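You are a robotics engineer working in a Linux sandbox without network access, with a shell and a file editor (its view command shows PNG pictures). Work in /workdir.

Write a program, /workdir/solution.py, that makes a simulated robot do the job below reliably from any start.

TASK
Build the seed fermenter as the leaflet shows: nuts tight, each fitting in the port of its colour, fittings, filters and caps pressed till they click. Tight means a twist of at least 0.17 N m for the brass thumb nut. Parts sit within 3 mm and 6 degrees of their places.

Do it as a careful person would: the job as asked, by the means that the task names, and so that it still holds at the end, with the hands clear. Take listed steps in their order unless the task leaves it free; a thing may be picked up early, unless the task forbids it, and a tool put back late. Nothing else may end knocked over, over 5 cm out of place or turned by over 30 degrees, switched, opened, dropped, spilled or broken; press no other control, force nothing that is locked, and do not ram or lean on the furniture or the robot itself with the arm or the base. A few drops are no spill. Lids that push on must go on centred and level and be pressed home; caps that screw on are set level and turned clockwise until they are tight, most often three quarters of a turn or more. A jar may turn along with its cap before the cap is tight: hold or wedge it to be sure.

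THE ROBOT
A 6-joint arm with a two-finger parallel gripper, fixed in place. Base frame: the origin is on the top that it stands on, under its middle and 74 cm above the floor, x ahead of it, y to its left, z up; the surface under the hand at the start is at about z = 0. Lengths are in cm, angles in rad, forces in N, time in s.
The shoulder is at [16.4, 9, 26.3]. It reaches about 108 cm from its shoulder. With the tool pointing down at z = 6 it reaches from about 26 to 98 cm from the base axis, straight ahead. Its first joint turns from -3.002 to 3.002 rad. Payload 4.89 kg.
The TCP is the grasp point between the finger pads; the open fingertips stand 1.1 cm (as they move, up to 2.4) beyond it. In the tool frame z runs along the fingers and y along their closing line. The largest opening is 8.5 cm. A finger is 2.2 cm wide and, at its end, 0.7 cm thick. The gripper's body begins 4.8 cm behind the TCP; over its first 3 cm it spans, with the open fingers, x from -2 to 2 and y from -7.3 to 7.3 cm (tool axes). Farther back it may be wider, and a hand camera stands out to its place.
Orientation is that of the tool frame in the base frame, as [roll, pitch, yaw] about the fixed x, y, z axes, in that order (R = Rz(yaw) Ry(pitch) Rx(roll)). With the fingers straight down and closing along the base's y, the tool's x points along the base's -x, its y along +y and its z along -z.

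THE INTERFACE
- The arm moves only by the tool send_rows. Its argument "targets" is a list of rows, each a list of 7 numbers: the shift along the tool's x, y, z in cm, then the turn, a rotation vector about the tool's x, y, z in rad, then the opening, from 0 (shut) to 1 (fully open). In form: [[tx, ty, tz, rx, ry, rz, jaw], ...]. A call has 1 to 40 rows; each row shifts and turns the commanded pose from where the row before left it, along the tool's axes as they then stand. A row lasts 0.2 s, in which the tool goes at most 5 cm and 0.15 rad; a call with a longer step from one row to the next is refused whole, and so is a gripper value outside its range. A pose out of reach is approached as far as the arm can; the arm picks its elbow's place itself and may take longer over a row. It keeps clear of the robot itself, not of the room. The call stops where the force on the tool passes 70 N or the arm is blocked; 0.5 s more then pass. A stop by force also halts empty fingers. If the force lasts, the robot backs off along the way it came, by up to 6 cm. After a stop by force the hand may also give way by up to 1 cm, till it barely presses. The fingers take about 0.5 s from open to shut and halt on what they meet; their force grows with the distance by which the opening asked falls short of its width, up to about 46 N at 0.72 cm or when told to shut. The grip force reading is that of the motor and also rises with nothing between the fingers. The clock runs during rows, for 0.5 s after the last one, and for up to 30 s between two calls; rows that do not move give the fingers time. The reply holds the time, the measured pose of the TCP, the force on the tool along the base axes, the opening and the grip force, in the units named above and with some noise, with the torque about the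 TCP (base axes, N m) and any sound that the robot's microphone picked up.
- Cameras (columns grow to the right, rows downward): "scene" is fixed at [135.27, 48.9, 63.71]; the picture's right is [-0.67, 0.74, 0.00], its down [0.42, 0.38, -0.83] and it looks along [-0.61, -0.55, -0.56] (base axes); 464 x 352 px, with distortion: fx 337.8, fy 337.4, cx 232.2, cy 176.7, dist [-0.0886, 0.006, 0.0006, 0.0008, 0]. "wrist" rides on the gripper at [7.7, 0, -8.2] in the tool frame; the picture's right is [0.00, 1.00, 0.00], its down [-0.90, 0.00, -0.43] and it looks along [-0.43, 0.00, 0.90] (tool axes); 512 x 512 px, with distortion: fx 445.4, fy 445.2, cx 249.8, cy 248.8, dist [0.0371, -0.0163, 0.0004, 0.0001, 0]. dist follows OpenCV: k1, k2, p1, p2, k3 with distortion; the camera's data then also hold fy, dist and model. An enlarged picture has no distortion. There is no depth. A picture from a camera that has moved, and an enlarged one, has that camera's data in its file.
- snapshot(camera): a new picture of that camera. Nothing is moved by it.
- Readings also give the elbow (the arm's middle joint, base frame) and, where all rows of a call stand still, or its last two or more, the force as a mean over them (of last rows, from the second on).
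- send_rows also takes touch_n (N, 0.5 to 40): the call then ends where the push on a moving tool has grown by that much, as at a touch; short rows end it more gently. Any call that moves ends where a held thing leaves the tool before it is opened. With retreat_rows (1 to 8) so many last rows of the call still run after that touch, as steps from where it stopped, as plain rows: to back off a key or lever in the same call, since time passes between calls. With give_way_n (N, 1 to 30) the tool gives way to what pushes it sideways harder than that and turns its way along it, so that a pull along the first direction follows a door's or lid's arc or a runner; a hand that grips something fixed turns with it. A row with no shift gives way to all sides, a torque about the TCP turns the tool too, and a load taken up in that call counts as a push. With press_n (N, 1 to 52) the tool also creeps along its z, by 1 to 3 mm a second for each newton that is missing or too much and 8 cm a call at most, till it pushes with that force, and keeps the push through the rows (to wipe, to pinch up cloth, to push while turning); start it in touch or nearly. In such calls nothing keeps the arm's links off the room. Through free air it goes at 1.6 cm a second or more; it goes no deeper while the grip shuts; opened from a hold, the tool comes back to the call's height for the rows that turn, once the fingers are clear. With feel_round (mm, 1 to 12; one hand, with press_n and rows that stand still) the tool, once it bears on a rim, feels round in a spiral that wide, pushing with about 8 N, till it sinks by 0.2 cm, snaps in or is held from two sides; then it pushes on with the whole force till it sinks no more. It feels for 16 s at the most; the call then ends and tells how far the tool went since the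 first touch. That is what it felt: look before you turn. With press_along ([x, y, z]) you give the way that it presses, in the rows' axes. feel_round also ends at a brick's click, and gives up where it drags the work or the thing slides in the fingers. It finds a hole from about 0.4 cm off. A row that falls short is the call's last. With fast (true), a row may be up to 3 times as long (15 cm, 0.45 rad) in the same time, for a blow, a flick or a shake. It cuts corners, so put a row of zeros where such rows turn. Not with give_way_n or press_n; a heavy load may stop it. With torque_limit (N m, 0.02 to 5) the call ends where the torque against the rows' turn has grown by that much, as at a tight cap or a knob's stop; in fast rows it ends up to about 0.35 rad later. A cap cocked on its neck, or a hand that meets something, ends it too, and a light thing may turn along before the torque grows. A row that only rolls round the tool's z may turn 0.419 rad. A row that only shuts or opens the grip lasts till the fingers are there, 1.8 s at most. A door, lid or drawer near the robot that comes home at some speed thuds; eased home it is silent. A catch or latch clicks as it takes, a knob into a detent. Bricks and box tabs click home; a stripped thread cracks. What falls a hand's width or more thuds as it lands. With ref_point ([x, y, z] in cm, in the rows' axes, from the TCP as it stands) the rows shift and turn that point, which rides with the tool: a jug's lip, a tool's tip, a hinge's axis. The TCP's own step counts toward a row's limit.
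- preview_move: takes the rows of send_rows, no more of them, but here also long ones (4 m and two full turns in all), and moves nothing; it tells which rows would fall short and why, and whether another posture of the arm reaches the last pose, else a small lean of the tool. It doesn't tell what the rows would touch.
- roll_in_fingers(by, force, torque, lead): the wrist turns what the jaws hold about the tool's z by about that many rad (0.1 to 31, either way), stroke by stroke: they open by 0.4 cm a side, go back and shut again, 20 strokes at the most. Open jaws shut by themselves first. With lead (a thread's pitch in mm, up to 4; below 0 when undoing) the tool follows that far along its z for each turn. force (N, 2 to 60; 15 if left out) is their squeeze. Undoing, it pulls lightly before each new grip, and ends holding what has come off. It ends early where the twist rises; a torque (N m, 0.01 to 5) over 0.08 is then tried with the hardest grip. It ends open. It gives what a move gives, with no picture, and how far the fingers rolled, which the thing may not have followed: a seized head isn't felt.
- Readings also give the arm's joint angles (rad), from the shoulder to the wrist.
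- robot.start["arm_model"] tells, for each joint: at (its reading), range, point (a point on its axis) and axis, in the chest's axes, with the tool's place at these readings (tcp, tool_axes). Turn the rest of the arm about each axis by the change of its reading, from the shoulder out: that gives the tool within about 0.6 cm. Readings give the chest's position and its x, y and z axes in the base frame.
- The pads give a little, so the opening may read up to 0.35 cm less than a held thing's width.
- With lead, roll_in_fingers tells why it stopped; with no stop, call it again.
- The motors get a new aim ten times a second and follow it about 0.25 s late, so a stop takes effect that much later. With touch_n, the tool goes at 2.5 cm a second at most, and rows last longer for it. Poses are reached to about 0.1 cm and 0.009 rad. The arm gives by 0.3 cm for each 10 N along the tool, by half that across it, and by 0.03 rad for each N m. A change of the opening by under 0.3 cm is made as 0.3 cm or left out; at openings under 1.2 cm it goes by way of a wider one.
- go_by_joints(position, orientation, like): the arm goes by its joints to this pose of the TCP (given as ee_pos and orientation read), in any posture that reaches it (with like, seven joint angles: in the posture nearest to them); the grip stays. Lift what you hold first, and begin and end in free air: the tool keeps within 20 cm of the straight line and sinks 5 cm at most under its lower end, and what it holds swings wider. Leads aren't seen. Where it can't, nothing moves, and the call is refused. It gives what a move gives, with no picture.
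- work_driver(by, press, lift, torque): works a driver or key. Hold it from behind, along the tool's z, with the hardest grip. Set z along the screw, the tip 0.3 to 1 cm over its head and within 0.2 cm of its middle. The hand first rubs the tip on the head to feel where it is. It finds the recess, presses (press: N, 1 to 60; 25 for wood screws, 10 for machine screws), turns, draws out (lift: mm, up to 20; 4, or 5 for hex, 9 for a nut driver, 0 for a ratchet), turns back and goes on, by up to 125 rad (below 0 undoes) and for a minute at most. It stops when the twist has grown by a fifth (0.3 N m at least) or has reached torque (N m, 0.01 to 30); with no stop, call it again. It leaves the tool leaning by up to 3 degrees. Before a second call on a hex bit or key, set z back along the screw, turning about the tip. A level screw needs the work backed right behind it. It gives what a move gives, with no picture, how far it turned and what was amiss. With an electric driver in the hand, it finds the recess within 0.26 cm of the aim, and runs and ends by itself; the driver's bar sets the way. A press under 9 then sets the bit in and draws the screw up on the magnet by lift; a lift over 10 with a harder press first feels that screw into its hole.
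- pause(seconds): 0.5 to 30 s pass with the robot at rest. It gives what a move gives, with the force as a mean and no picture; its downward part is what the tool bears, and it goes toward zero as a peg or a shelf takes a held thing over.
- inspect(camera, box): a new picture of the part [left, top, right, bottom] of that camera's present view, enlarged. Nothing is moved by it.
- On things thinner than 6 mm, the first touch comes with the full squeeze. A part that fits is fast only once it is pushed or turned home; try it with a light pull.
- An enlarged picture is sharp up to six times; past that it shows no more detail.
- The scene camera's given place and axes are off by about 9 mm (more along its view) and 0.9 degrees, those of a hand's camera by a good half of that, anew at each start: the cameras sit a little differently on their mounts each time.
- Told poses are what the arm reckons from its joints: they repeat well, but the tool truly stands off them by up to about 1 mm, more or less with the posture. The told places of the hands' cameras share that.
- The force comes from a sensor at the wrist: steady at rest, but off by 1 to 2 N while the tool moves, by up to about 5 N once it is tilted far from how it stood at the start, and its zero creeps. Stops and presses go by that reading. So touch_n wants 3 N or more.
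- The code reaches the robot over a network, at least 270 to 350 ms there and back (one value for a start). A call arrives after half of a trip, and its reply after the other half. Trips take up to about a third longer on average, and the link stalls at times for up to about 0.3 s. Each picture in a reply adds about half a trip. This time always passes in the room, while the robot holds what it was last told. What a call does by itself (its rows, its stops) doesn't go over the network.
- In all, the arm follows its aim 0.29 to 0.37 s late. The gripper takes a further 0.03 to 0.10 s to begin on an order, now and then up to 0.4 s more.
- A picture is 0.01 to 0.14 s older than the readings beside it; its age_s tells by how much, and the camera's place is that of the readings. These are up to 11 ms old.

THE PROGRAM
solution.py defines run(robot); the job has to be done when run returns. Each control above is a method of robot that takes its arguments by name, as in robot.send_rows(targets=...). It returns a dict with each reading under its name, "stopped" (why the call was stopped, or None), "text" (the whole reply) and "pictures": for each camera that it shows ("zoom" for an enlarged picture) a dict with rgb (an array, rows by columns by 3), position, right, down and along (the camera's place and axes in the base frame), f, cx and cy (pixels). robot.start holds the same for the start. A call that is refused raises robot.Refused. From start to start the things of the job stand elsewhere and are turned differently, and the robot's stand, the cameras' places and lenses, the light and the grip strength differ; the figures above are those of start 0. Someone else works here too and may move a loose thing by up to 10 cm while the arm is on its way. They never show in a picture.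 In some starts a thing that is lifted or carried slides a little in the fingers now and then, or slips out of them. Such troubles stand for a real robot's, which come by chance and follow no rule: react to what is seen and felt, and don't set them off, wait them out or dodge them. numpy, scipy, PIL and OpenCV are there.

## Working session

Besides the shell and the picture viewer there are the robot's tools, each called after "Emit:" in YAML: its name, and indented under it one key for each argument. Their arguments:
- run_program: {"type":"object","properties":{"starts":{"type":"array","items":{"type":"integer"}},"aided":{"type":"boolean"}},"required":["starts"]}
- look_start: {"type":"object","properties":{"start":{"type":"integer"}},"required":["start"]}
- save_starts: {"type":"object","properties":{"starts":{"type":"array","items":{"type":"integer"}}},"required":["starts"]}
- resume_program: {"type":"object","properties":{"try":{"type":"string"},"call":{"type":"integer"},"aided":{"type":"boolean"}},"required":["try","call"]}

Start 0 reads:
t: 0.0
ee_pos: [46.38, -26.27, 29.39]
orientation: [-3.14, 0.0, 3.141]
force: [0.0, 0.0, 0.0]
ft_torque: [0.0, 0.0, 0.0]
opening: 8.52
grip_force: 0.1
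joint angles: [-0.859, 0.003, 0.0, 1.967, 1.97, 1.571, -0.859]
elbow: [6.6, 0.41, 68.79]
chest position: [0.0, 0.0, 26.3]
chest axes: [[1.0, 0.0, 0.0], [0.0, 1.0, 0.0], [0.0, 0.0, 1.0]]
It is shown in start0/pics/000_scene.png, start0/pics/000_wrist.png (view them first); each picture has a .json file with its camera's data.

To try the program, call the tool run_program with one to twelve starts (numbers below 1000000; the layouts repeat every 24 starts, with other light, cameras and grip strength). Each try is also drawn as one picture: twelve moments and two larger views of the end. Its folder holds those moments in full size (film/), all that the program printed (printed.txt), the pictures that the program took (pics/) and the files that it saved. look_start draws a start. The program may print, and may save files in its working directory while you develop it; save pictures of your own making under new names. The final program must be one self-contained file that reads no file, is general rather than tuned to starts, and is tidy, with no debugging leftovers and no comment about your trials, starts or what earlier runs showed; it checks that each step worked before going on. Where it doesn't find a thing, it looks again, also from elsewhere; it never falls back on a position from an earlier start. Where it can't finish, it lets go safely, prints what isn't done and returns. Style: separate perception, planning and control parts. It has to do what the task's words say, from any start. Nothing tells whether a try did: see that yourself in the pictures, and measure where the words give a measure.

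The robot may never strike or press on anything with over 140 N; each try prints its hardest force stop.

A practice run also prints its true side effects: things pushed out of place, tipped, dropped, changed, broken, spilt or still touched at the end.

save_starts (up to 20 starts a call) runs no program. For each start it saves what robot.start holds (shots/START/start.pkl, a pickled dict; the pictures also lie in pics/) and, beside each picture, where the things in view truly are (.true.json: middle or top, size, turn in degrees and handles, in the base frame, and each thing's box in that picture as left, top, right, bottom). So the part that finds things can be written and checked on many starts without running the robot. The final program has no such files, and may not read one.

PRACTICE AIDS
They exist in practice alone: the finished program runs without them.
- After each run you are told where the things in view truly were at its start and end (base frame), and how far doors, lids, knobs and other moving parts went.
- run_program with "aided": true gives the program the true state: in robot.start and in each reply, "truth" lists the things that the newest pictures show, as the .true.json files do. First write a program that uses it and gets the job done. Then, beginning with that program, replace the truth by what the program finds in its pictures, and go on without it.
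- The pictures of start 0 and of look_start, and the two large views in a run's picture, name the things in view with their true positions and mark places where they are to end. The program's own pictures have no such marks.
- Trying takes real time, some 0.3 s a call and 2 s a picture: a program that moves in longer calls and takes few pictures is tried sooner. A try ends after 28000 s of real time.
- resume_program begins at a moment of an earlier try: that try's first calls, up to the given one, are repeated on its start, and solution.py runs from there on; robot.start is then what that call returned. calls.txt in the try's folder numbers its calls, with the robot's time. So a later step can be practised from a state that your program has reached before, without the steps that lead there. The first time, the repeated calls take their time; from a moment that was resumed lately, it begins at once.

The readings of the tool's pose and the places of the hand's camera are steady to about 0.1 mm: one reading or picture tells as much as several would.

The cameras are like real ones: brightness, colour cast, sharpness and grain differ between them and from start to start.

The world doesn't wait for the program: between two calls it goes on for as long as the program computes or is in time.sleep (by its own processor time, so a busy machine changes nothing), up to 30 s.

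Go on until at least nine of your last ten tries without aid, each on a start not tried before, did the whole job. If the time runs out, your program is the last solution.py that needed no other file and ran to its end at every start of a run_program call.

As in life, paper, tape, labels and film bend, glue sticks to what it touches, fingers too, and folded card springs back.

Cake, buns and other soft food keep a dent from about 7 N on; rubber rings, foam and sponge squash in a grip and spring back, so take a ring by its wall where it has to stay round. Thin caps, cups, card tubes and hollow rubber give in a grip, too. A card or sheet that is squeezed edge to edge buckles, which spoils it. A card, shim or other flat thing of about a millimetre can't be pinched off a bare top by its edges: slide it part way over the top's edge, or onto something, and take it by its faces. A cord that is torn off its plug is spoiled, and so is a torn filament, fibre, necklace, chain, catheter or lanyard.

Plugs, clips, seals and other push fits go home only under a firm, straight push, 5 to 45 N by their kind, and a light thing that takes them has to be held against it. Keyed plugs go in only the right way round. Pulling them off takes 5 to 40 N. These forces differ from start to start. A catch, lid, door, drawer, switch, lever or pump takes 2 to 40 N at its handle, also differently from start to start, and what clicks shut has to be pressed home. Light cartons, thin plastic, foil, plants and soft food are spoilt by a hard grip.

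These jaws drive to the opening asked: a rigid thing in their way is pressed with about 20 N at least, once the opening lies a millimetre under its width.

```bash
cd /workdir; ls -laR . | head -50; cat start0/pics/*.json; nproc; free -g; python3 -c "import cv2, numpy, scipy; print(cv2.__version__, numpy.__version__, scipy.__version__)"; pip list 2>/dev/null
```

```text
.:
total 16
drwxr-xr-x  4 agent agent 4096 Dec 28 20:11 .
drwxr-xr-x 22 root  root  4096 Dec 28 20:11 ..
drwxr-xr-x  2 agent agent 4096 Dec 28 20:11 pics
drwxr-xr-x  3 agent agent 4096 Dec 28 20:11 start0

./pics:
total 8
drwxr-xr-x 2 agent agent 4096 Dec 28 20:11 .
drwxr-xr-x 4 agent agent 4096 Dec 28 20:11 ..

./start0:
total 12
drwxr-xr-x 3 agent agent 4096 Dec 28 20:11 .
drwxr-xr-x 4 agent agent 4096 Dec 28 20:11 ..
drwxr-xr-x 2 agent agent 4096 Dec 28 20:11 pics

./start0/pics:
total 568
drwxr-xr-x 2 agent agent   4096 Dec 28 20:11 .
drwxr-xr-x 3 agent agent   4096 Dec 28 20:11 ..
-rw-r--r-- 1 agent agent    270 Jan  1  1970 000_scene.json
-rw-r--r-- 1 agent agent 265275 Jan  1  1970 000_scene.png
-rw-r--r-- 1 agent agent    271 Jan  1  1970 000_wrist.json
-rw-r--r-- 1 agent agent 297935 Jan  1  1970 000_wrist.png
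{"position": [135.27, 48.9, 63.71], "right": [-0.67, 0.7424, 0.0], "down": [0.4181, 0.3773, -0.8263], "along": [-0.6134, -0.5536, -0.5632], "f": 337.8, "cx": 232.2, "cy": 176.7, "fy": 337.4, "dist": [-0.0886, 0.006, 0.0006, 0.0008, 0], "model": "radial", "age_s": 0.085}{"position": [38.77, -26.36, 37.52], "right": [0.0003, 1.0, -0.001], "down": [0.9025, 0.0002, 0.4305], "along": [0.4305, -0.0011, -0.9025], "f": 445.4, "cx": 249.8, "cy": 248.8, "fy": 445.2, "dist": [0.0371, -0.0163, 0.0004, 0.0001, 0], "model": "radial", "age_s": 0.027}2
               total        used        free      shared  buff/cache   available
Mem:               3           0           3           0           0           3
Swap:              0           0           0
4.12.0 2.3.5 1.16.1
```

View /workdir/start0/pics/000_scene.png

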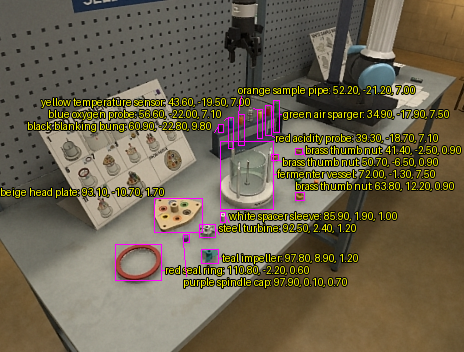

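View /workdir/start0/pics/000_wrist.png

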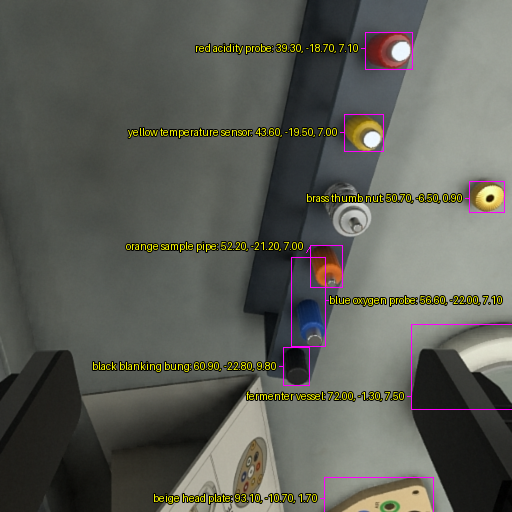

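Emit:
save_starts:
  starts: [0,1,2,3,4,5,6,7,8,9,10,11]

```text
shots/0: start.pkl, pics/000_scene.true.json, pics/000_wrist.true.json
shots/1: start.pkl, pics/000_scene.true.json, pics/000_wrist.true.json
shots/2: start.pkl, pics/000_scene.true.json, pics/000_wrist.true.json
shots/3: start.pkl, pics/000_scene.true.json, pics/000_wrist.true.json
shots/4: start.pkl, pics/000_scene.true.json, pics/000_wrist.true.json
shots/5: start.pkl, pics/000_scene.true.json, pics/000_wrist.true.json
shots/6: start.pkl, pics/000_scene.true.json, pics/000_wrist.true.json
shots/7: start.pkl, pics/000_scene.true.json, pics/000_wrist.true.json
shots/8: start.pkl, pics/000_scene.true.json, pics/000_wrist.true.json
shots/9: start.pkl, pics/000_scene.true.json, pics/000_wrist.true.json
shots/10: start.pkl, pics/000_scene.true.json, pics/000_wrist.true.json
shots/11: start.pkl, pics/000_scene.true.json, pics/000_wrist.true.json
```

Emit:
look_start:
  start: 1

```text
t: 0.0
ee_pos: [52.56, -8.47, 31.04]
orientation: [-3.142, 0.0, -3.141]
force: [0.0, 0.0, 0.0]
ft_torque: [0.0, 0.0, 0.0]
opening: 8.53
grip_force: 0.0
joint angles: [-0.468, -0.033, 0.0, 1.957, 1.922, 1.571, -0.466]
elbow: [5.1, 1.29, 68.79]
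chest position: [-0.01, -0.01, 26.3]
chest axes: [[1.0, 0.0, 0.0], [0.0, 1.0, 0.0], [0.0, 0.0, 1.0]]
pictures: runs/002_start1/pics/000_scene.png, runs/002_start1/pics/000_wrist.png
```

```bash
cd /workdir; ls -R shots/0 runs; cat shots/0/pics/000_scene.true.json; echo; cat shots/0/pics/000_wrist.true.json; python3 -c "
import pickle
d=pickle.load(open('shots/0/start.pkl','rb'))
for k,v in d.items():
    if k=='pictures':
        for c,p in v.items(): print(c,{a:(b if a!='rgb' else b.shape) for a,b in p.items()})
    else: print(k,repr(v))
"
```

```text
runs:
002_start1

runs/002_start1:
pics

runs/002_start1/pics:
000_scene.json
000_scene.png
000_wrist.json
000_wrist.png

shots/0:
pics
start.pkl

shots/0/pics:
000_scene.json
000_scene.png
000_scene.true.json
000_wrist.json
000_wrist.png
000_wrist.true.json
{"time_s": 0.0, "things": [{"name": "fermenter vessel", "centre": [72.0, -1.3, 7.5], "size": [16.0, 16.0, 15.0], "yaw": 172.0, "tilt": 0, "foot_top_z": [0.0, 15.0], "box": [220, 141, 273, 209]}, {"name": "steel turbine", "centre": [92.5, 2.4, 1.2], "size": [4.2, 3.7, 2.4], "yaw": 173.0, "tilt": 0, "foot_top_z": [0.0, 2.4], "box": [199, 224, 215, 237]}, {"name": "white spacer sleeve", "centre": [85.9, 1.9, 1.0], "size": [1.5, 1.4, 2.0], "yaw": -148.0, "tilt": 0, "foot_top_z": [0.0, 2.0], "box": [220, 212, 225, 222]}, {"name": "teal impeller", "centre": [97.8, 8.9, 1.2], "size": [3.8, 4.4, 2.4], "yaw": 157.0, "tilt": 0, "foot_top_z": [0.0, 2.4], "box": [201, 249, 218, 263]}, {"name": "red seal ring", "centre": [110.8, -2.2, 0.6], "size": [10.7, 10.7, 1.2], "yaw": -161.0, "tilt": 0, "foot_top_z": [0.0, 1.2], "box": [115, 244, 161, 280]}, {"name": "beige head plate", "centre": [93.1, -10.7, 1.7], "size": [14.4, 13.6, 3.4], "yaw": -179.0, "tilt": 0, "foot_top_z": [0.0, 3.4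], "box": [154, 198, 202, 232]}, {"name": "purple spindle cap", "centre": [97.9, 0.1, 0.7], "size": [1.5, 1.5, 1.4], "yaw": -149.0, "tilt": 0, "foot_top_z": [0.0, 1.4], "box": [183, 234, 189, 242]}, {"name": "brass thumb nut", "centre": [63.8, 12.2, 0.9], "size": [2.4, 2.4, 1.7], "yaw": -179.0, "tilt": 0, "foot_top_z": [0.0, 1.7], "box": [295, 192, 304, 200]}, {"name": "brass thumb nut", "centre": [50.7, -6.5, 0.9], "size": [2.4, 2.4, 1.7], "yaw": -173.0, "tilt": 0, "foot_top_z": [0.0, 1.7], "box": [271, 154, 278, 160]}, {"name": "brass thumb nut", "centre": [41.4, -2.5, 0.9], "size": [2.4, 2.4, 1.7], "yaw": -144.0, "tilt": 0, "foot_top_z": [0.0, 1.7], "box": [295, 148, 302, 154]}, {"name": "red acidity probe", "centre": [39.3, -18.7, 7.1], "size": [1.7, 1.7, 12.1], "yaw": 169.0, "tilt": 0, "foot_top_z": [1.0, 13.1], "box": [265, 105, 271, 135]}, {"name": "blue oxygen probe", "centre": [56.6, -22.0, 7.1], "size": [1.7, 1.7, 12.1], "yaw": 169.0, "tilt": 0, "foot_top_z": [1.0, 13.1], "box": [228, 117, 233, 148]}, {"name": "yellow temperature sensor", "centre": [43.6, -19.5, 7.0], "size": [1.7, 1.7, 11.5], "yaw": 169.0, "tilt": 0, "foot_top_z": [1.2, 12.7], "box": [257, 109, 262, 138]}, {"name": "green air sparger", "centre": [34.9, -17.9, 7.5], "size": [1.7, 1.7, 13.4], "yaw": 169.0, "tilt": 0, "foot_top_z": [0.8, 14.2], "box": [273, 100, 279, 132]}, {"name": "orange sample pipe", "centre": [52.2, -21.2, 7.0], "size": [1.7, 1.7, 12.4], "yaw": 169.0, "tilt": 0, "foot_top_z": [0.8, 13.2], "box": [238, 114, 244, 145]}, {"name": "black blanking bung", "centre": [60.9, -22.8, 9.8], "size": [1.7, 1.7, 3.7], "yaw": 169.0, "tilt": 0, "foot_top_z": [7.9, 11.6], "box": [218, 124, 223, 132]}]}
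{"time_s": 0.0, "things": [{"name": "fermenter vessel", "centre": [72.0, -1.3, 7.5], "size": [16.0, 16.0, 15.0], "yaw": 172.0, "tilt": 0, "foot_top_z": [0.0, 15.0], "box": [411, 324, 515, 409]}, {"name": "steel turbine", "centre": [92.5, 2.4, 1.2], "size": [4.2, 3.7, 2.4], "yaw": 173.0, "tilt": 0, "foot_top_z": [0.0, 2.4]}, {"name": "white spacer sleeve", "centre": [85.9, 1.9, 1.0], "size": [1.5, 1.4, 2.0], "yaw": -148.0, "tilt": 0, "foot_top_z": [0.0, 2.0]}, {"name": "teal impeller", "centre": [97.8, 8.9, 1.2], "size": [3.8, 4.4, 2.4], "yaw": 157.0, "tilt": 0, "foot_top_z": [0.0, 2.4]}, {"name": "red seal ring", "centre": [110.8, -2.2, 0.6], "size": [10.7, 10.7, 1.2], "yaw": -161.0, "tilt": 0, "foot_top_z": [0.0, 1.2]}, {"name": "beige head plate", "centre": [93.1, -10.7, 1.7], "size": [14.4, 13.6, 3.4], "yaw": -179.0, "tilt": 0, "foot_top_z": [0.0, 3.4], "box": [324, 477, 433, 514]}, {"name": "purple spindle cap", "centre": [97.9, 0.1, 0.7], "size": [1.5, 1.5, 1.4], "yaw": -149.0, "tilt": 0, "foot_top_z": [0.0, 1.4]}, {"name": "brass thumb nut", "centre": [63.8, 12.2, 0.9], "size": [2.4, 2.4, 1.7], "yaw": -179.0, "tilt": 0, "foot_top_z": [0.0, 1.7]}, {"name": "brass thumb nut", "centre": [50.7, -6.5, 0.9], "size": [2.4, 2.4, 1.7], "yaw": -173.0, "tilt": 0, "foot_top_z": [0.0, 1.7], "box": [469, 181, 504, 212]}, {"name": "brass thumb nut", "centre": [41.4, -2.5, 0.9], "size": [2.4, 2.4, 1.7], "yaw": -144.0, "tilt": 0, "foot_top_z": [0.0, 1.7]}, {"name": "red acidity probe", "centre": [39.3, -18.7, 7.1], "size": [1.7, 1.7, 12.1], "yaw": 169.0, "tilt": 0, "foot_top_z": [1.0, 13.1], "box": [365, 32, 412, 69]}, {"name": "blue oxygen probe", "centre": [56.6, -22.0, 7.1], "size": [1.7, 1.7, 12.1], "yaw": 169.0, "tilt": 0, "foot_top_z": [1.0, 13.1], "box": [291, 257, 325, 346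]}, {"name": "yellow temperature sensor", "centre": [43.6, -19.5, 7.0], "size": [1.7, 1.7, 11.5], "yaw": 169.0, "tilt": 0, "foot_top_z": [1.2, 12.7], "box": [344, 114, 383, 151]}, {"name": "green air sparger", "centre": [34.9, -17.9, 7.5], "size": [1.7, 1.7, 13.4], "yaw": 169.0, "tilt": 0, "foot_top_z": [0.8, 14.2]}, {"name": "orange sample pipe", "centre": [52.2, -21.2, 7.0], "size": [1.7, 1.7, 12.4], "yaw": 169.0, "tilt": 0, "foot_top_z": [0.8, 13.2], "box": [310, 245, 342, 287]}, {"name": "black blanking bung", "centre": [60.9, -22.8, 9.8], "size": [1.7, 1.7, 3.7], "yaw": 169.0, "tilt": 0, "foot_top_z": [7.9, 11.6], "box": [283, 347, 309, 385]}]}stopped None
text 't: 0.0\nee_pos: [46.38, -26.27, 29.39]\norientation: [-3.14, 0.0, 3.141]\nforce: [0.0, 0.0, 0.0]\nft_torque: [0.0, 0.0, 0.0]\nopening: 8.52\ngrip_force: 0.1\njoint angles: [-0.859, 0.003, 0.0, 1.967, 1.97, 1.571, -0.859]\nelbow: [6.6, 0.41, 68.79]\nchest position: [0.0, 0.0, 26.3]\nchest axes: [[1.0, 0.0, 0.0], [0.0, 1.0, 0.0], [0.0, 0.0, 1.0]]'
t 0.0
ee_pos [46.38, -26.27, 29.39]
orientation [-3.14, 0.0, 3.141]
force [0.0, 0.0, 0.0]
ft_torque [0.0, 0.0, 0.0]
opening 8.52
grip_force 0.1
joint angles [-0.859, 0.003, 0.0, 1.967, 1.97, 1.571, -0.859]
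elbow [6.6, 0.41, 68.79]
chest position [0.0, 0.0, 26.3]
chest axes [[1.0, 0.0, 0.0], [0.0, 1.0, 0.0], [0.0, 0.0, 1.0]]
scene {'position': array([135.27,  48.9 ,  63.71]), 'right': array([-0.67  ,  0.7424,  0.    ]), 'down': array([ 0.4181,  0.3773, -0.8263]), 'along': array([-0.6134, -0.5536, -0.5632]), 'f': 337.8, 'cx': 232.2, 'cy': 176.7, 'fy': 337.4, 'dist': array([-0.0886,  0.006 ,  0.0006,  0.0008,  0.    ]), 'model': 'radial', 'age_s': 0.085, 'rgb': (352, 464, 3)}
wrist {'position': array([ 38.77, -26.36,  37.52]), 'right': array([ 3.e-04,  1.e+00, -1.e-03]), 'down': array([9.025e-01, 2.000e-04, 4.305e-01]), 'along': array([ 0.4305, -0.0011, -0.9025]), 'f': 445.4, 'cx': 249.8, 'cy': 248.8, 'fy': 445.2, 'dist': array([ 0.0371, -0.0163,  0.0004,  0.0001,  0.    ]), 'model': 'radial', 'age_s': 0.027, 'rgb': (512, 512, 3)}
arm_model {'at': [-0.85835, 0.00279, 0.0, 1.96629, 1.97048, 1.57115, -0.85923], 'range': [[-2.96706, 2.96706], [-1.65806, 1.95477], [0.0, 0.0], [0.03491, 2.86234], [-1.15192, 4.76475], [-2.96706, 2.96706], [-3.05433, 3.05433]], 'point': [[6.0, 0.0, 0.0], [16.44, 9.02, 0.0], [16.44, 9.02, 0.0], [6.61, 0.37, 42.5], [30.23, -26.98, 27.3], [39.84, -18.68, 27.3], [46.38, -26.26, 17.31]], 'axis': [[0.0, 0.0, 1.0], [0.7568, 0.6536, 0.0], [0.0, 0.0, 0.0], [0.7568, 0.6536, 0.0], [-0.7568, -0.6536, 0.0], [-0.6536, 0.7568, -0.0013], [0.0006, -0.0012, -1.0]], 'slides': [False, False, False, False, False, False, False], 'tcp': [46.39, -26.27, 3.11], 'tool_axes': [[-1.0, -0.0007, -0.0006], [-0.0007, 1.0, -0.0012], [0.0006, -0.0012, -1.0]]}
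```

View /workdir/runs/002_start1/pics/000_scene.png

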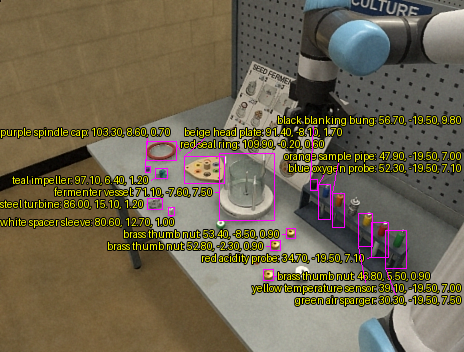

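```bash
cd /workdir; mkdir -p v; cat > mont.py <<'E'
import sys,cv2,numpy as np
def mont(files,out,cols,scale=1.0):
    ims=[cv2.imread(f) for f in files]
    ims=[cv2.resize(i,None,fx=scale,fy=scale,interpolation=cv2.INTER_CUBIC if scale>1 else cv2.INTER_AREA) for i in ims]
    h=max(i.shape[0] for i in ims); w=max(i.shape[1] for i in ims)
    rows=(len(ims)+cols-1)//cols
    M=np.zeros((rows*h,cols*w,3),np.uint8)
    for k,i in enumerate(ims):
        M[k//cols*h:k//cols*h+i.shape[0],k%cols*w:k%cols*w+i.shape[1]]=i
    cv2.imwrite(out,M)
if __name__=='__main__':
    mont(sys.argv[4:],sys.argv[1],int(sys.argv[2]),float(sys.argv[3]))
E
python3 mont.py v/a.png 4 1 $(for i in $(seq 0 11); do echo shots/$i/pics/000_scene.png; done)
python3 mont.py v/b.png 4 0.8 $(for i in $(seq 0 11); do echo shots/$i/pics/000_wrist.png; done)
python3 - <<'E'
import json,pickle
for i in range(12):
    d=pickle.load(open(f'shots/{i}/start.pkl','rb'))
    print(i,d['ee_pos'],d['pictures']['scene']['position'],d['pictures']['scene']['f'],d['pictures']['wrist']['f'])
    t=json.load(open(f'shots/{i}/pics/000_scene.true.json'))
    print('   ','; '.join(f"{x['name'].split()[0]}{x['name'].split()[-1]} {x['centre'][0]},{x['centre'][1]},{x['yaw']}" for x in t['things']))
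E
```

```text
0 [46.38, -26.27, 29.39] [135.27  48.9   63.71] 337.8 445.4
    fermentervessel 72.0,-1.3,172.0; steelturbine 92.5,2.4,173.0; whitesleeve 85.9,1.9,-148.0; tealimpeller 97.8,8.9,157.0; redring 110.8,-2.2,-161.0; beigeplate 93.1,-10.7,-179.0; purplecap 97.9,0.1,-149.0; brassnut 63.8,12.2,-179.0; brassnut 50.7,-6.5,-173.0; brassnut 41.4,-2.5,-144.0; redprobe 39.3,-18.7,169.0; blueprobe 56.6,-22.0,169.0; yellowsensor 43.6,-19.5,169.0; greensparger 34.9,-17.9,169.0; orangepipe 52.2,-21.2,169.0; blackbung 60.9,-22.8,169.0
1 [52.56, -8.47, 31.04] [11.11 43.78 72.5 ] 354.3 445.4
    fermentervessel 71.1,-7.6,-177.0; steelturbine 86.0,15.1,167.0; whitesleeve 80.6,12.7,-179.0; tealimpeller 97.1,6.4,-172.0; redring 109.9,-0.2,178.0; beigeplate 91.4,-8.1,-155.0; purplecap 103.3,8.6,-175.0; brassnut 52.8,-2.3,152.0; brassnut 53.4,-8.5,161.0; brassnut 46.8,5.5,-179.0; redprobe 34.7,-19.5,180.0; blueprobe 52.3,-19.5,180.0; yellowsensor 39.1,-19.5,180.0; greensparger 30.3,-19.5,180.0; orangepipe 47.9,-19.5,180.0; blackbung 56.7,-19.5,180.0
2 [39.54, 34.96, 26.27] [133.59  64.06  65.02] 372.7 445.4
    fermentervessel 71.3,-0.2,165.0; steelturbine 73.1,13.9,143.0; whitesleeve 92.0,2.3,171.0; tealimpeller 97.0,4.4,-164.0; redring 109.4,-2.3,147.0; beigeplate 91.7,-9.2,168.0; purplecap 101.1,15.5,155.0; brassnut 56.9,2.9,-155.0; brassnut 52.1,-0.5,172.0; redprobe 39.4,-23.8,-160.0; blueprobe 56.0,-17.7,-160.0; yellowsensor 43.6,-22.3,-160.0; greensparger 35.3,-25.3,-160.0; orangepipe 51.8,-19.3,-160.0; blackbung 60.1,-16.2,-160.0; greenfilter 62.0,13.9,-156.0
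3 [56.68, -1.06, 26.66] [112.97  50.75  87.82] 364.8 445.4
    fermentervessel 73.3,-3.6,169.0; steelturbine 73.3,14.3,-166.0; whitesleeve 92.5,13.8,-168.0; tealimpeller 86.7,15.7,-169.0; redring 111.0,2.5,171.0; beigeplate 94.5,-3.5,173.0; purplecap 98.0,13.5,-170.0; brassnut 61.0,0.3,-175.0; brassnut 51.2,5.4,166.0; brassnut 45.5,2.0,157.0; redprobe 31.0,-10.8,-168.0; blueprobe 48.2,-7.2,-168.0; yellowsensor 35.3,-9.9,-168.0; greensparger 26.7,-11.7,-168.0; orangepipe 43.9,-8.1,-168.0; blackbung 52.5,-6.3,-168.0
4 [44.79, 45.99, 34.25] [149.87  37.31  71.63] 335.7 445.4
    fermentervessel 70.9,-2.2,-179.0; steelturbine 84.3,10.2,-168.0; whitesleeve 90.3,15.3,-159.0; tealimpeller 100.3,12.8,-176.0; redring 110.2,-5.3,-159.0; beigeplate 90.9,-7.6,-171.0; purplecap 108.7,5.4,-164.0; brassnut 59.0,1.2,-168.0; brassnut 62.4,13.0,174.0; brassnut 50.1,2.8,167.0; redprobe 34.5,-11.1,-172.0; blueprobe 51.9,-8.5,-172.0; yellowsensor 38.8,-10.4,-172.0; greensparger 30.1,-11.7,-172.0; orangepipe 47.6,-9.1,-172.0; blackbung 56.3,-7.9,-172.0
5 [53.61, 30.8, 27.84] [156.78  58.56  97.11] 434.3 445.4
    fermentervessel 70.2,-5.3,172.0; steelturbine 78.8,14.9,152.0; whitesleeve 82.4,6.9,153.0; tealimpeller 93.6,5.1,160.0; redring 106.6,-5.6,160.0; beigeplate 89.4,-7.6,179.0; purplecap 103.7,8.2,177.0; brassnut 64.1,13.9,-174.0; brassnut 63.5,6.8,178.0; brassnut 56.9,15.5,-149.0; redprobe 33.3,-12.0,-173.0; blueprobe 50.8,-10.0,-173.0; yellowsensor 37.7,-11.5,-173.0; greensparger 29.0,-12.6,-173.0; orangepipe 46.4,-10.5,-173.0; blackbung 55.2,-9.5,-173.0
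6 [46.1, 26.1, 28.89] [123.18  42.96  86.19] 314.2 445.4
    fermentervessel 70.7,-4.9,-170.0; steelturbine 75.0,13.1,-142.0; whitesleeve 81.9,16.4,172.0; tealimpeller 97.2,10.1,-158.0; redring 110.1,0.8,-146.0; beigeplate 90.3,-2.5,169.0; purplecap 93.4,15.4,-178.0; brassnut 68.3,8.6,156.0; brassnut 55.1,0.3,160.0; brassnut 56.7,4.8,-171.0; redprobe 34.3,-13.3,-170.0; blueprobe 51.7,-10.2,-170.0; yellowsensor 38.7,-12.5,-170.0; greensparger 30.0,-14.1,-170.0; orangepipe 47.3,-11.0,-170.0; blackbung 56.0,-9.5,-170.0
7 [54.59, -11.52, 30.67] [ 7.5  44.05 73.58] 386.4 445.4
    fermentervessel 69.3,-0.7,176.0; steelturbine 82.2,10.3,-180.0; whitesleeve 80.2,15.0,-148.0; tealimpeller 97.0,14.8,-173.0; redring 108.9,-0.8,160.0; beigeplate 92.5,-2.7,180.0; purplecap 103.5,16.6,166.0; brassnut 55.8,-5.0,162.0; brassnut 64.9,11.9,178.0; brassnut 57.4,2.1,154.0; redprobe 36.6,-17.5,170.0; blueprobe 53.9,-20.6,170.0; yellowsensor 40.9,-18.3,170.0; greensparger 32.2,-16.7,170.0; orangepipe 49.6,-19.8,170.0; blackbung 58.2,-21.4,170.0
8 [58.22, 5.74, 29.14] [122.22  42.17  90.4 ] 332.0 445.4
    fermentervessel 70.9,0.7,-178.0; steelturbine 80.9,15.4,-166.0; whitesleeve 87.0,15.8,-178.0; tealimpeller 97.5,14.8,162.0; redring 108.4,-8.8,-153.0; beigeplate 90.2,-5.1,-160.0; purplecap 109.5,11.3,162.0; brassnut 58.3,3.9,152.0; brassnut 55.7,15.3,-151.0; brassnut 45.4,-1.8,175.0; redprobe 42.7,-16.8,168.0; blueprobe 59.9,-20.5,168.0; yellowsensor 47.0,-17.7,168.0; greensparger 38.4,-15.9,168.0; orangepipe 55.6,-19.6,168.0; blackbung 64.2,-21.4,168.0
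9 [52.05, -24.11, 30.12] [120.55  43.69  84.54] 320.6 445.4
    fermentervessel 70.6,0.0,-173.0; steelturbine 77.3,16.2,176.0; whitesleeve 84.0,14.7,-161.0; tealimpeller 99.9,12.2,-155.0; redring 109.9,-0.1,-166.0; beigeplate 91.0,-5.3,-167.0; purplecap 106.3,9.3,-178.0; brassnut 68.4,14.4,150.0; brassnut 51.2,1.4,-179.0; brassnut 55.9,1.3,153.0; redprobe 33.2,-8.7,161.0; blueprobe 49.9,-14.3,161.0; yellowsensor 37.4,-10.1,161.0; greensparger 29.1,-7.3,161.0; orangepipe 45.7,-12.9,161.0; blackbung 54.1,-15.7,161.0
10 [41.57, 24.22, 26.6] [135.63  51.6   61.74] 346.5 445.4
    fermentervessel 70.9,-6.5,177.0; steelturbine 84.8,11.8,151.0; whitesleeve 95.5,3.3,-167.0; tealimpeller 97.7,12.7,162.0; redring 109.4,1.2,-179.0; beigeplate 91.8,-9.6,-179.0; purplecap 105.5,9.3,160.0; brassnut 68.4,5.8,-155.0; brassnut 51.3,3.3,148.0; brassnut 58.5,-3.6,-177.0; redprobe 34.1,-13.4,166.0; blueprobe 51.3,-17.5,166.0; yellowsensor 38.4,-14.4,166.0; greensparger 29.9,-12.4,166.0; orangepipe 47.0,-16.5,166.0; blackbung 55.5,-18.6,166.0
11 [35.37, -25.23, 36.69] [23.61 47.63 88.9 ] 364.7 445.4
    fermentervessel 71.3,-3.8,-160.0; steelturbine 85.6,13.5,-153.0; whitesleeve 93.6,5.8,-141.0; tealimpeller 100.3,10.2,-156.0; redring 111.1,1.3,166.0; beigeplate 94.6,-8.8,176.0; brassnut 71.0,10.8,-170.0; brassnut 62.4,10.8,-179.0; brassnut 55.4,16.2,144.0; redprobe 34.5,-13.6,-168.0; blueprobe 51.8,-10.1,-168.0; yellowsensor 38.8,-12.7,-168.0; greensparger 30.2,-14.5,-168.0; orangepipe 47.5,-11.0,-168.0; blackbung 56.1,-9.2,-168.0; greenfilter 53.3,6.4,170.0
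```

View /workdir/v/a.png

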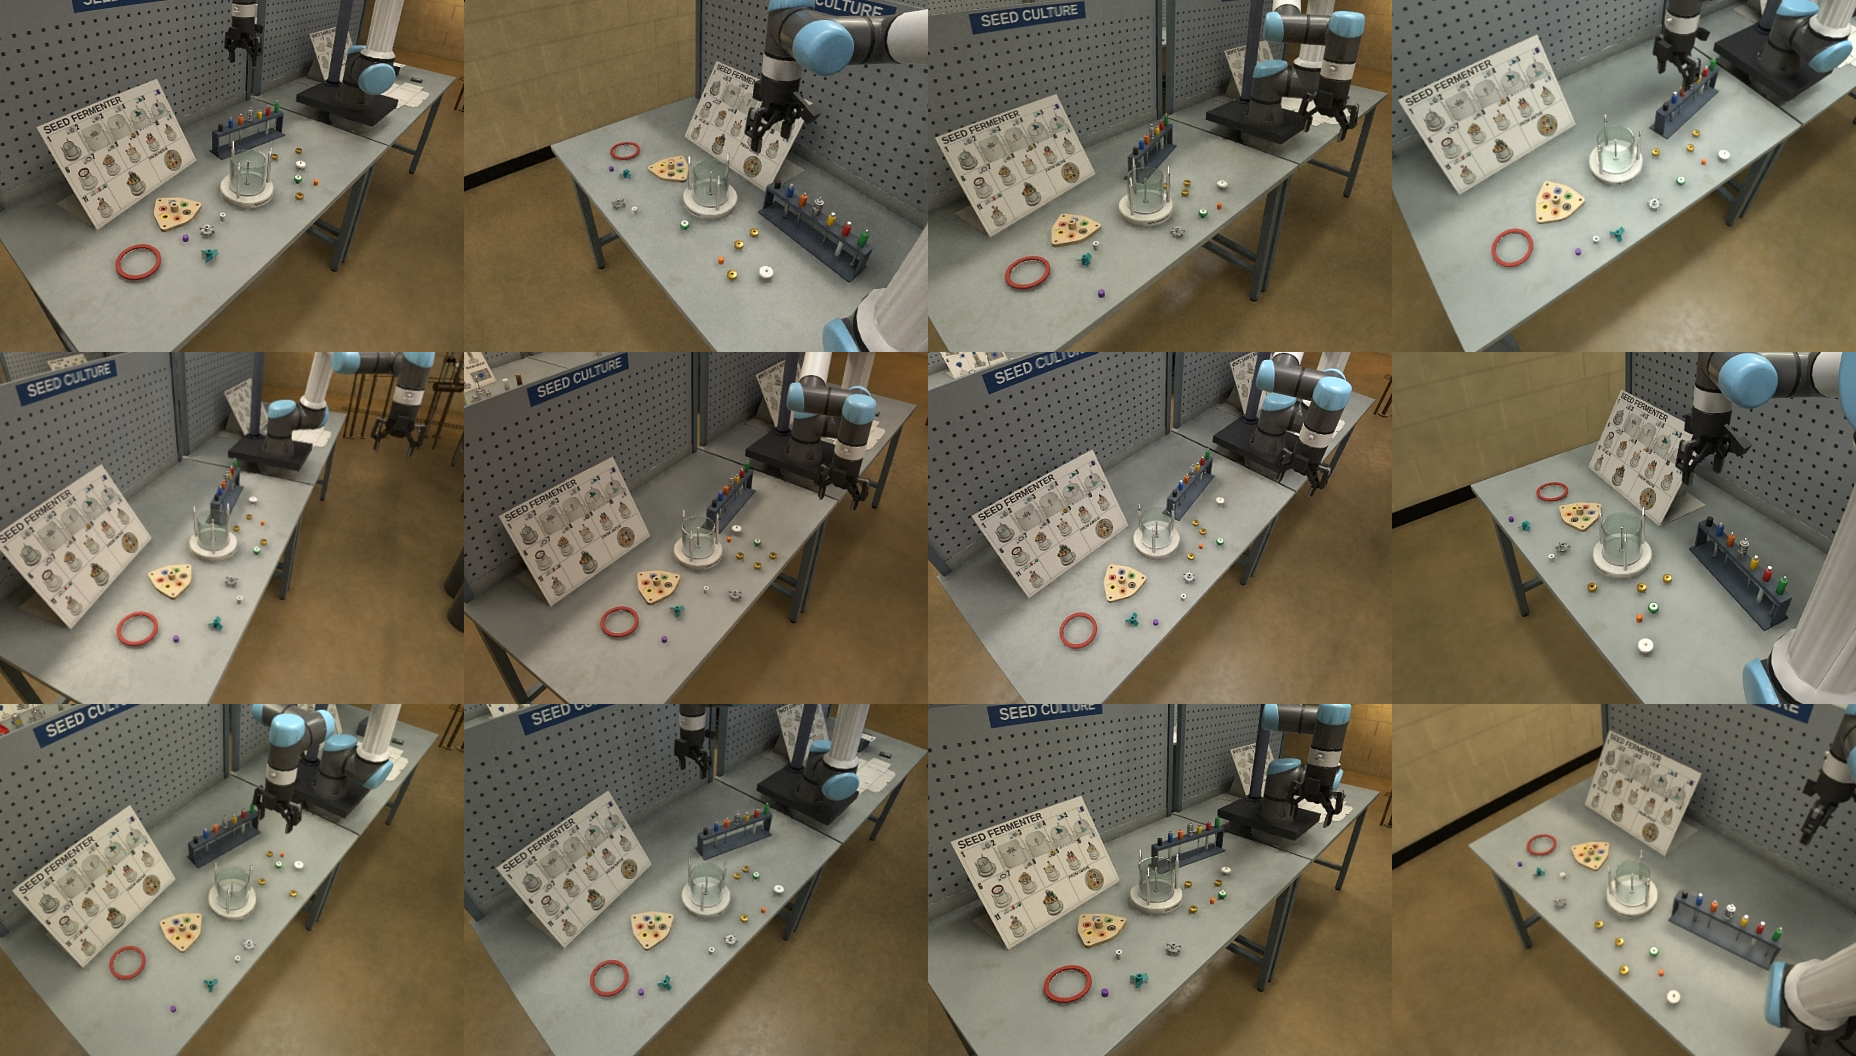

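```bash
cd /workdir; cat > solution.py <<'E'
import numpy as np
def run(robot):
    print(robot.start['text'])
    for box in ([35,75,200,230],[35,100,105,170],[85,85,155,155],[120,75,190,145],[50,135,120,205],[100,120,170,190],[135,110,205,180],[65,165,135,235],[105,155,175,225],
                [215,140,285,210],[150,185,220,240],[205,95,290,160],[265,140,325,205],[175,205,230,270],[110,235,170,290]):
        r=robot.inspect(camera='scene',box=box)
        print(r['text'], {k:(v if k!='rgb' else v.shape) for k,v in r['pictures']['zoom'].items()})
E
```

```text
(no output)
```

Emit:
run_program:
  starts: [0]

```text
start 0: the program ran to its end; ended at 7 s after 15 calls; force stops 0; side effects: none; picture: runs/003_start0/film.png
truly, at the start (base frame, cm): fermenter vessel middle [72.0, -1.3, 7.5], turned 172.0 degrees; steel turbine middle [92.5, 2.4, 1.2], turned 173.0 degrees; white spacer sleeve middle [85.9, 1.9, 1.0], turned -148.0 degrees; teal impeller middle [97.8, 8.9, 1.2], turned 157.0 degrees; red seal ring middle [110.8, -2.2, 0.6], turned -161.0 degrees; beige head plate middle [93.1, -10.7, 1.7], turned -179.0 degrees; purple spindle cap middle [97.9, 0.1, 0.7], turned -149.0 degrees; brass thumb nut middle [63.8, 12.2, 0.9], turned -179.0 degrees; brass thumb nut middle [50.7, -6.5, 0.9], turned -173.0 degrees; brass thumb nut middle [41.4, -2.5, 0.9], turned -144.0 degrees; red acidity probe middle [39.3, -18.7, 7.1], turned 169.0 degrees; blue oxygen probe middle [56.6, -22.0, 7.1], turned 169.0 degrees; yellow temperature sensor middle [43.6, -19.5, 7.0], turned 169.0 degrees; green air sparger middle [34.9, -17.9, 7.5], turned 169.0 degrees; orange sample pipe middle [52.2, -21.2, 7.0], turned 169.0 degrees; black blanking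 bung middle [60.9, -22.8, 9.8], turned 169.0 degrees
truly, at the end (base frame, cm): fermenter vessel middle [72.0, -1.3, 7.5], turned 172.0 degrees; steel turbine middle [92.5, 2.4, 1.2], turned 173.0 degrees; white spacer sleeve middle [85.9, 1.9, 1.0], turned -148.0 degrees; teal impeller middle [97.8, 8.9, 1.2], turned 157.0 degrees; red seal ring middle [110.8, -2.2, 0.6], turned -161.0 degrees; beige head plate middle [93.1, -10.7, 1.7], turned -179.0 degrees; purple spindle cap middle [97.9, 0.1, 0.7], turned -149.0 degrees; brass thumb nut middle [63.8, 12.2, 0.9], turned -179.0 degrees; brass thumb nut middle [50.7, -6.5, 0.9], turned -173.0 degrees; brass thumb nut middle [41.4, -2.5, 0.9], turned -144.0 degrees; red acidity probe middle [39.3, -18.7, 7.1], turned 169.0 degrees; blue oxygen probe middle [56.6, -22.0, 7.1], turned 169.0 degrees; yellow temperature sensor middle [43.6, -19.5, 7.0], turned 169.0 degrees; green air sparger middle [34.9, -17.9, 7.5], turned 169.0 degrees; orange sample pipe middle [52.2, -21.2, 7.0], turned 169.0 degrees; black blanking bung middle [60.9, -22.8, 9.8], turned 169.0 degrees
': 1687.6, 'cx': 545.7, 'cy': 337.8, 'age_s': 0.108, 'rgb': (354, 464, 3)}
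4.93 times; it has an f, cx and cy of its own {'position': array([135.27,  48.9 ,  63.71]), 'right': array([-0.67  ,  0.7424,  0.    ]), 'down': array([ 0.4181,  0.3773, -0.8263]), 'along': array([-0.6134, -0.5536, -0.5632]), 'f': 1665.0, 'cx': 896.6, 'cy': 59.4, 'age_s': 0.063, 'rgb': (354, 464, 3)}
4.98 times; it has an f, cx and cy of its own {'position': array([135.27,  48.9 ,  63.71]), 'right': array([-0.67  ,  0.7424,  0.    ]), 'down': array([ 0.4181,  0.3773, -0.8263]), 'along': array([-0.6134, -0.5536, -0.5632]), 'f': 1683.5, 'cx': 696.9, 'cy': 109.6, 'age_s': 0.102, 'rgb': (354, 464, 3)}
5.05 times; it has an f, cx and cy of its own {'position': array([135.27,  48.9 ,  63.71]), 'right': array([-0.67  ,  0.7424,  0.    ]), 'down': array([ 0.4181,  0.3773, -0.8263]), 'along': array([-0.6134, -0.5536, -0.5632]), 'f': 1704.3, 'cx': 141.8, 'cy': 185.9, 'age_s': 0.095, 'rgb': (354, 464, 3)}
6.38 times; it has an f, cx and cy of its own {'position': array([135.27,  48.9 ,  63.71]), 'right': array([-0.67  ,  0.7424,  0.    ]), 'down': array([ 0.4181,  0.3773, -0.8263]), 'along': array([-0.6134, -0.5536, -0.5632]), 'f': 2154.5, 'cx': 535.4, 'cy': -53.0, 'age_s': 0.047, 'rgb': (354, 464, 3)}
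5.39 times; it has an f, cx and cy of its own {'position': array([135.27,  48.9 ,  63.71]), 'right': array([-0.67  ,  0.7424,  0.    ]), 'down': array([ 0.4181,  0.3773, -0.8263]), 'along': array([-0.6134, -0.5536, -0.5632]), 'f': 1819.8, 'cx': 148.9, 'cy': 444.2, 'age_s': 0.086, 'rgb': (354, 464, 3)}
5.41 times; it has an f, cx and cy of its own {'position': array([135.27,  48.9 ,  63.71]), 'right': array([-0.67  ,  0.7424,  0.    ]), 'down': array([ 0.4181,  0.3773, -0.8263]), 'along': array([-0.6134, -0.5536, -0.5632]), 'f': 1827.1, 'cx': -109.8, 'cy': 200.2, 'age_s': 0.105, 'rgb': (354, 464, 3)}
5.37 times; it has an f, cx and cy of its own {'position': array([135.27,  48.9 ,  63.71]), 'right': array([-0.67  ,  0.7424,  0.    ]), 'down': array([ 0.4181,  0.3773, -0.8263]), 'along': array([-0.6134, -0.5536, -0.5632]), 'f': 1815.0, 'cx': 392.9, 'cy': -152.2, 'age_s': 0.061, 'rgb': (354, 464, 3)}
6.19 times; it has an f, cx and cy of its own {'position': array([135.27,  48.9 ,  63.71]), 'right': array([-0.67  ,  0.7424,  0.    ]), 'down': array([ 0.4181,  0.3773, -0.8263]), 'along': array([-0.6134, -0.5536, -0.5632]), 'f': 2092.0, 'cx': 812.8, 'cy': -363.7, 'age_s': 0.08, 'rgb': (354, 464, 3)}
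```

```bash
cd /workdir; ls runs/003_start0 runs/003_start0/pics | head -60; head -c 800 runs/003_start0/printed.txt; cat runs/003_start0/calls.txt | head -3; python3 mont.py v/a.png 3 1.3 $(ls runs/003_start0/pics/*zoom*.png | head -9); python3 mont.py v/b.png 3 1.3 $(ls runs/003_start0/pics/*zoom*.png | tail -6)
```

```text
runs/003_start0:
calls.txt
film
film.png
pics
printed.txt
solution.py

runs/003_start0/pics:
000_scene.json
000_scene.png
000_wrist.json
000_wrist.png
001_zoom.json
001_zoom.png
002_zoom.json
002_zoom.png
003_zoom.json
003_zoom.png
004_zoom.json
004_zoom.png
005_zoom.json
005_zoom.png
006_zoom.json
006_zoom.png
007_zoom.json
007_zoom.png
008_zoom.json
008_zoom.png
009_zoom.json
009_zoom.png
010_zoom.json
010_zoom.png
011_zoom.json
011_zoom.png
012_zoom.json
012_zoom.png
014_zoom.json
014_zoom.png
015_zoom.json
015_zoom.png
016_zoom.json
016_zoom.png
t: 0.0
ee_pos: [46.38, -26.27, 29.39]
orientation: [-3.14, 0.0, 3.141]
force: [0.0, 0.0, 0.0]
ft_torque: [0.0, 0.0, 0.0]
opening: 8.52
grip_force: 0.1
joint angles: [-0.859, 0.003, 0.0, 1.967, 1.97, 1.571, -0.859]
elbow: [6.6, 0.41, 68.79]
chest position: [0.0, 0.0, 26.3]
chest axes: [[1.0, 0.0, 0.0], [0.0, 1.0, 0.0], [0.0, 0.0, 1.0]]
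2.19 times; it has an f, cx and cy of its own {'position': array([135.27,  48.9 ,  63.71]), 'right': array([-0.67  ,  0.7424,  0.    ]), 'down': array([ 0.4181,  0.3773, -0.8263]), 'along': array([-0.6134, -0.5536, -0.5632]), 'f': 741.1, 'cx': 493.1, 'cy': 233.2, 'age_s': 0.057, 'rgb': (354, 464, 3)}
4.85 times; it has an f, cx and cy of its own {'position': array([135.27,  48.9 ,  63.71]), 'right': array([-0.67  ,  0.7424,  0.    ]), 'down': array([ 0.4181, 1 0.2 s inspect
2 0.7 s inspect
3 1.2 s inspect
```

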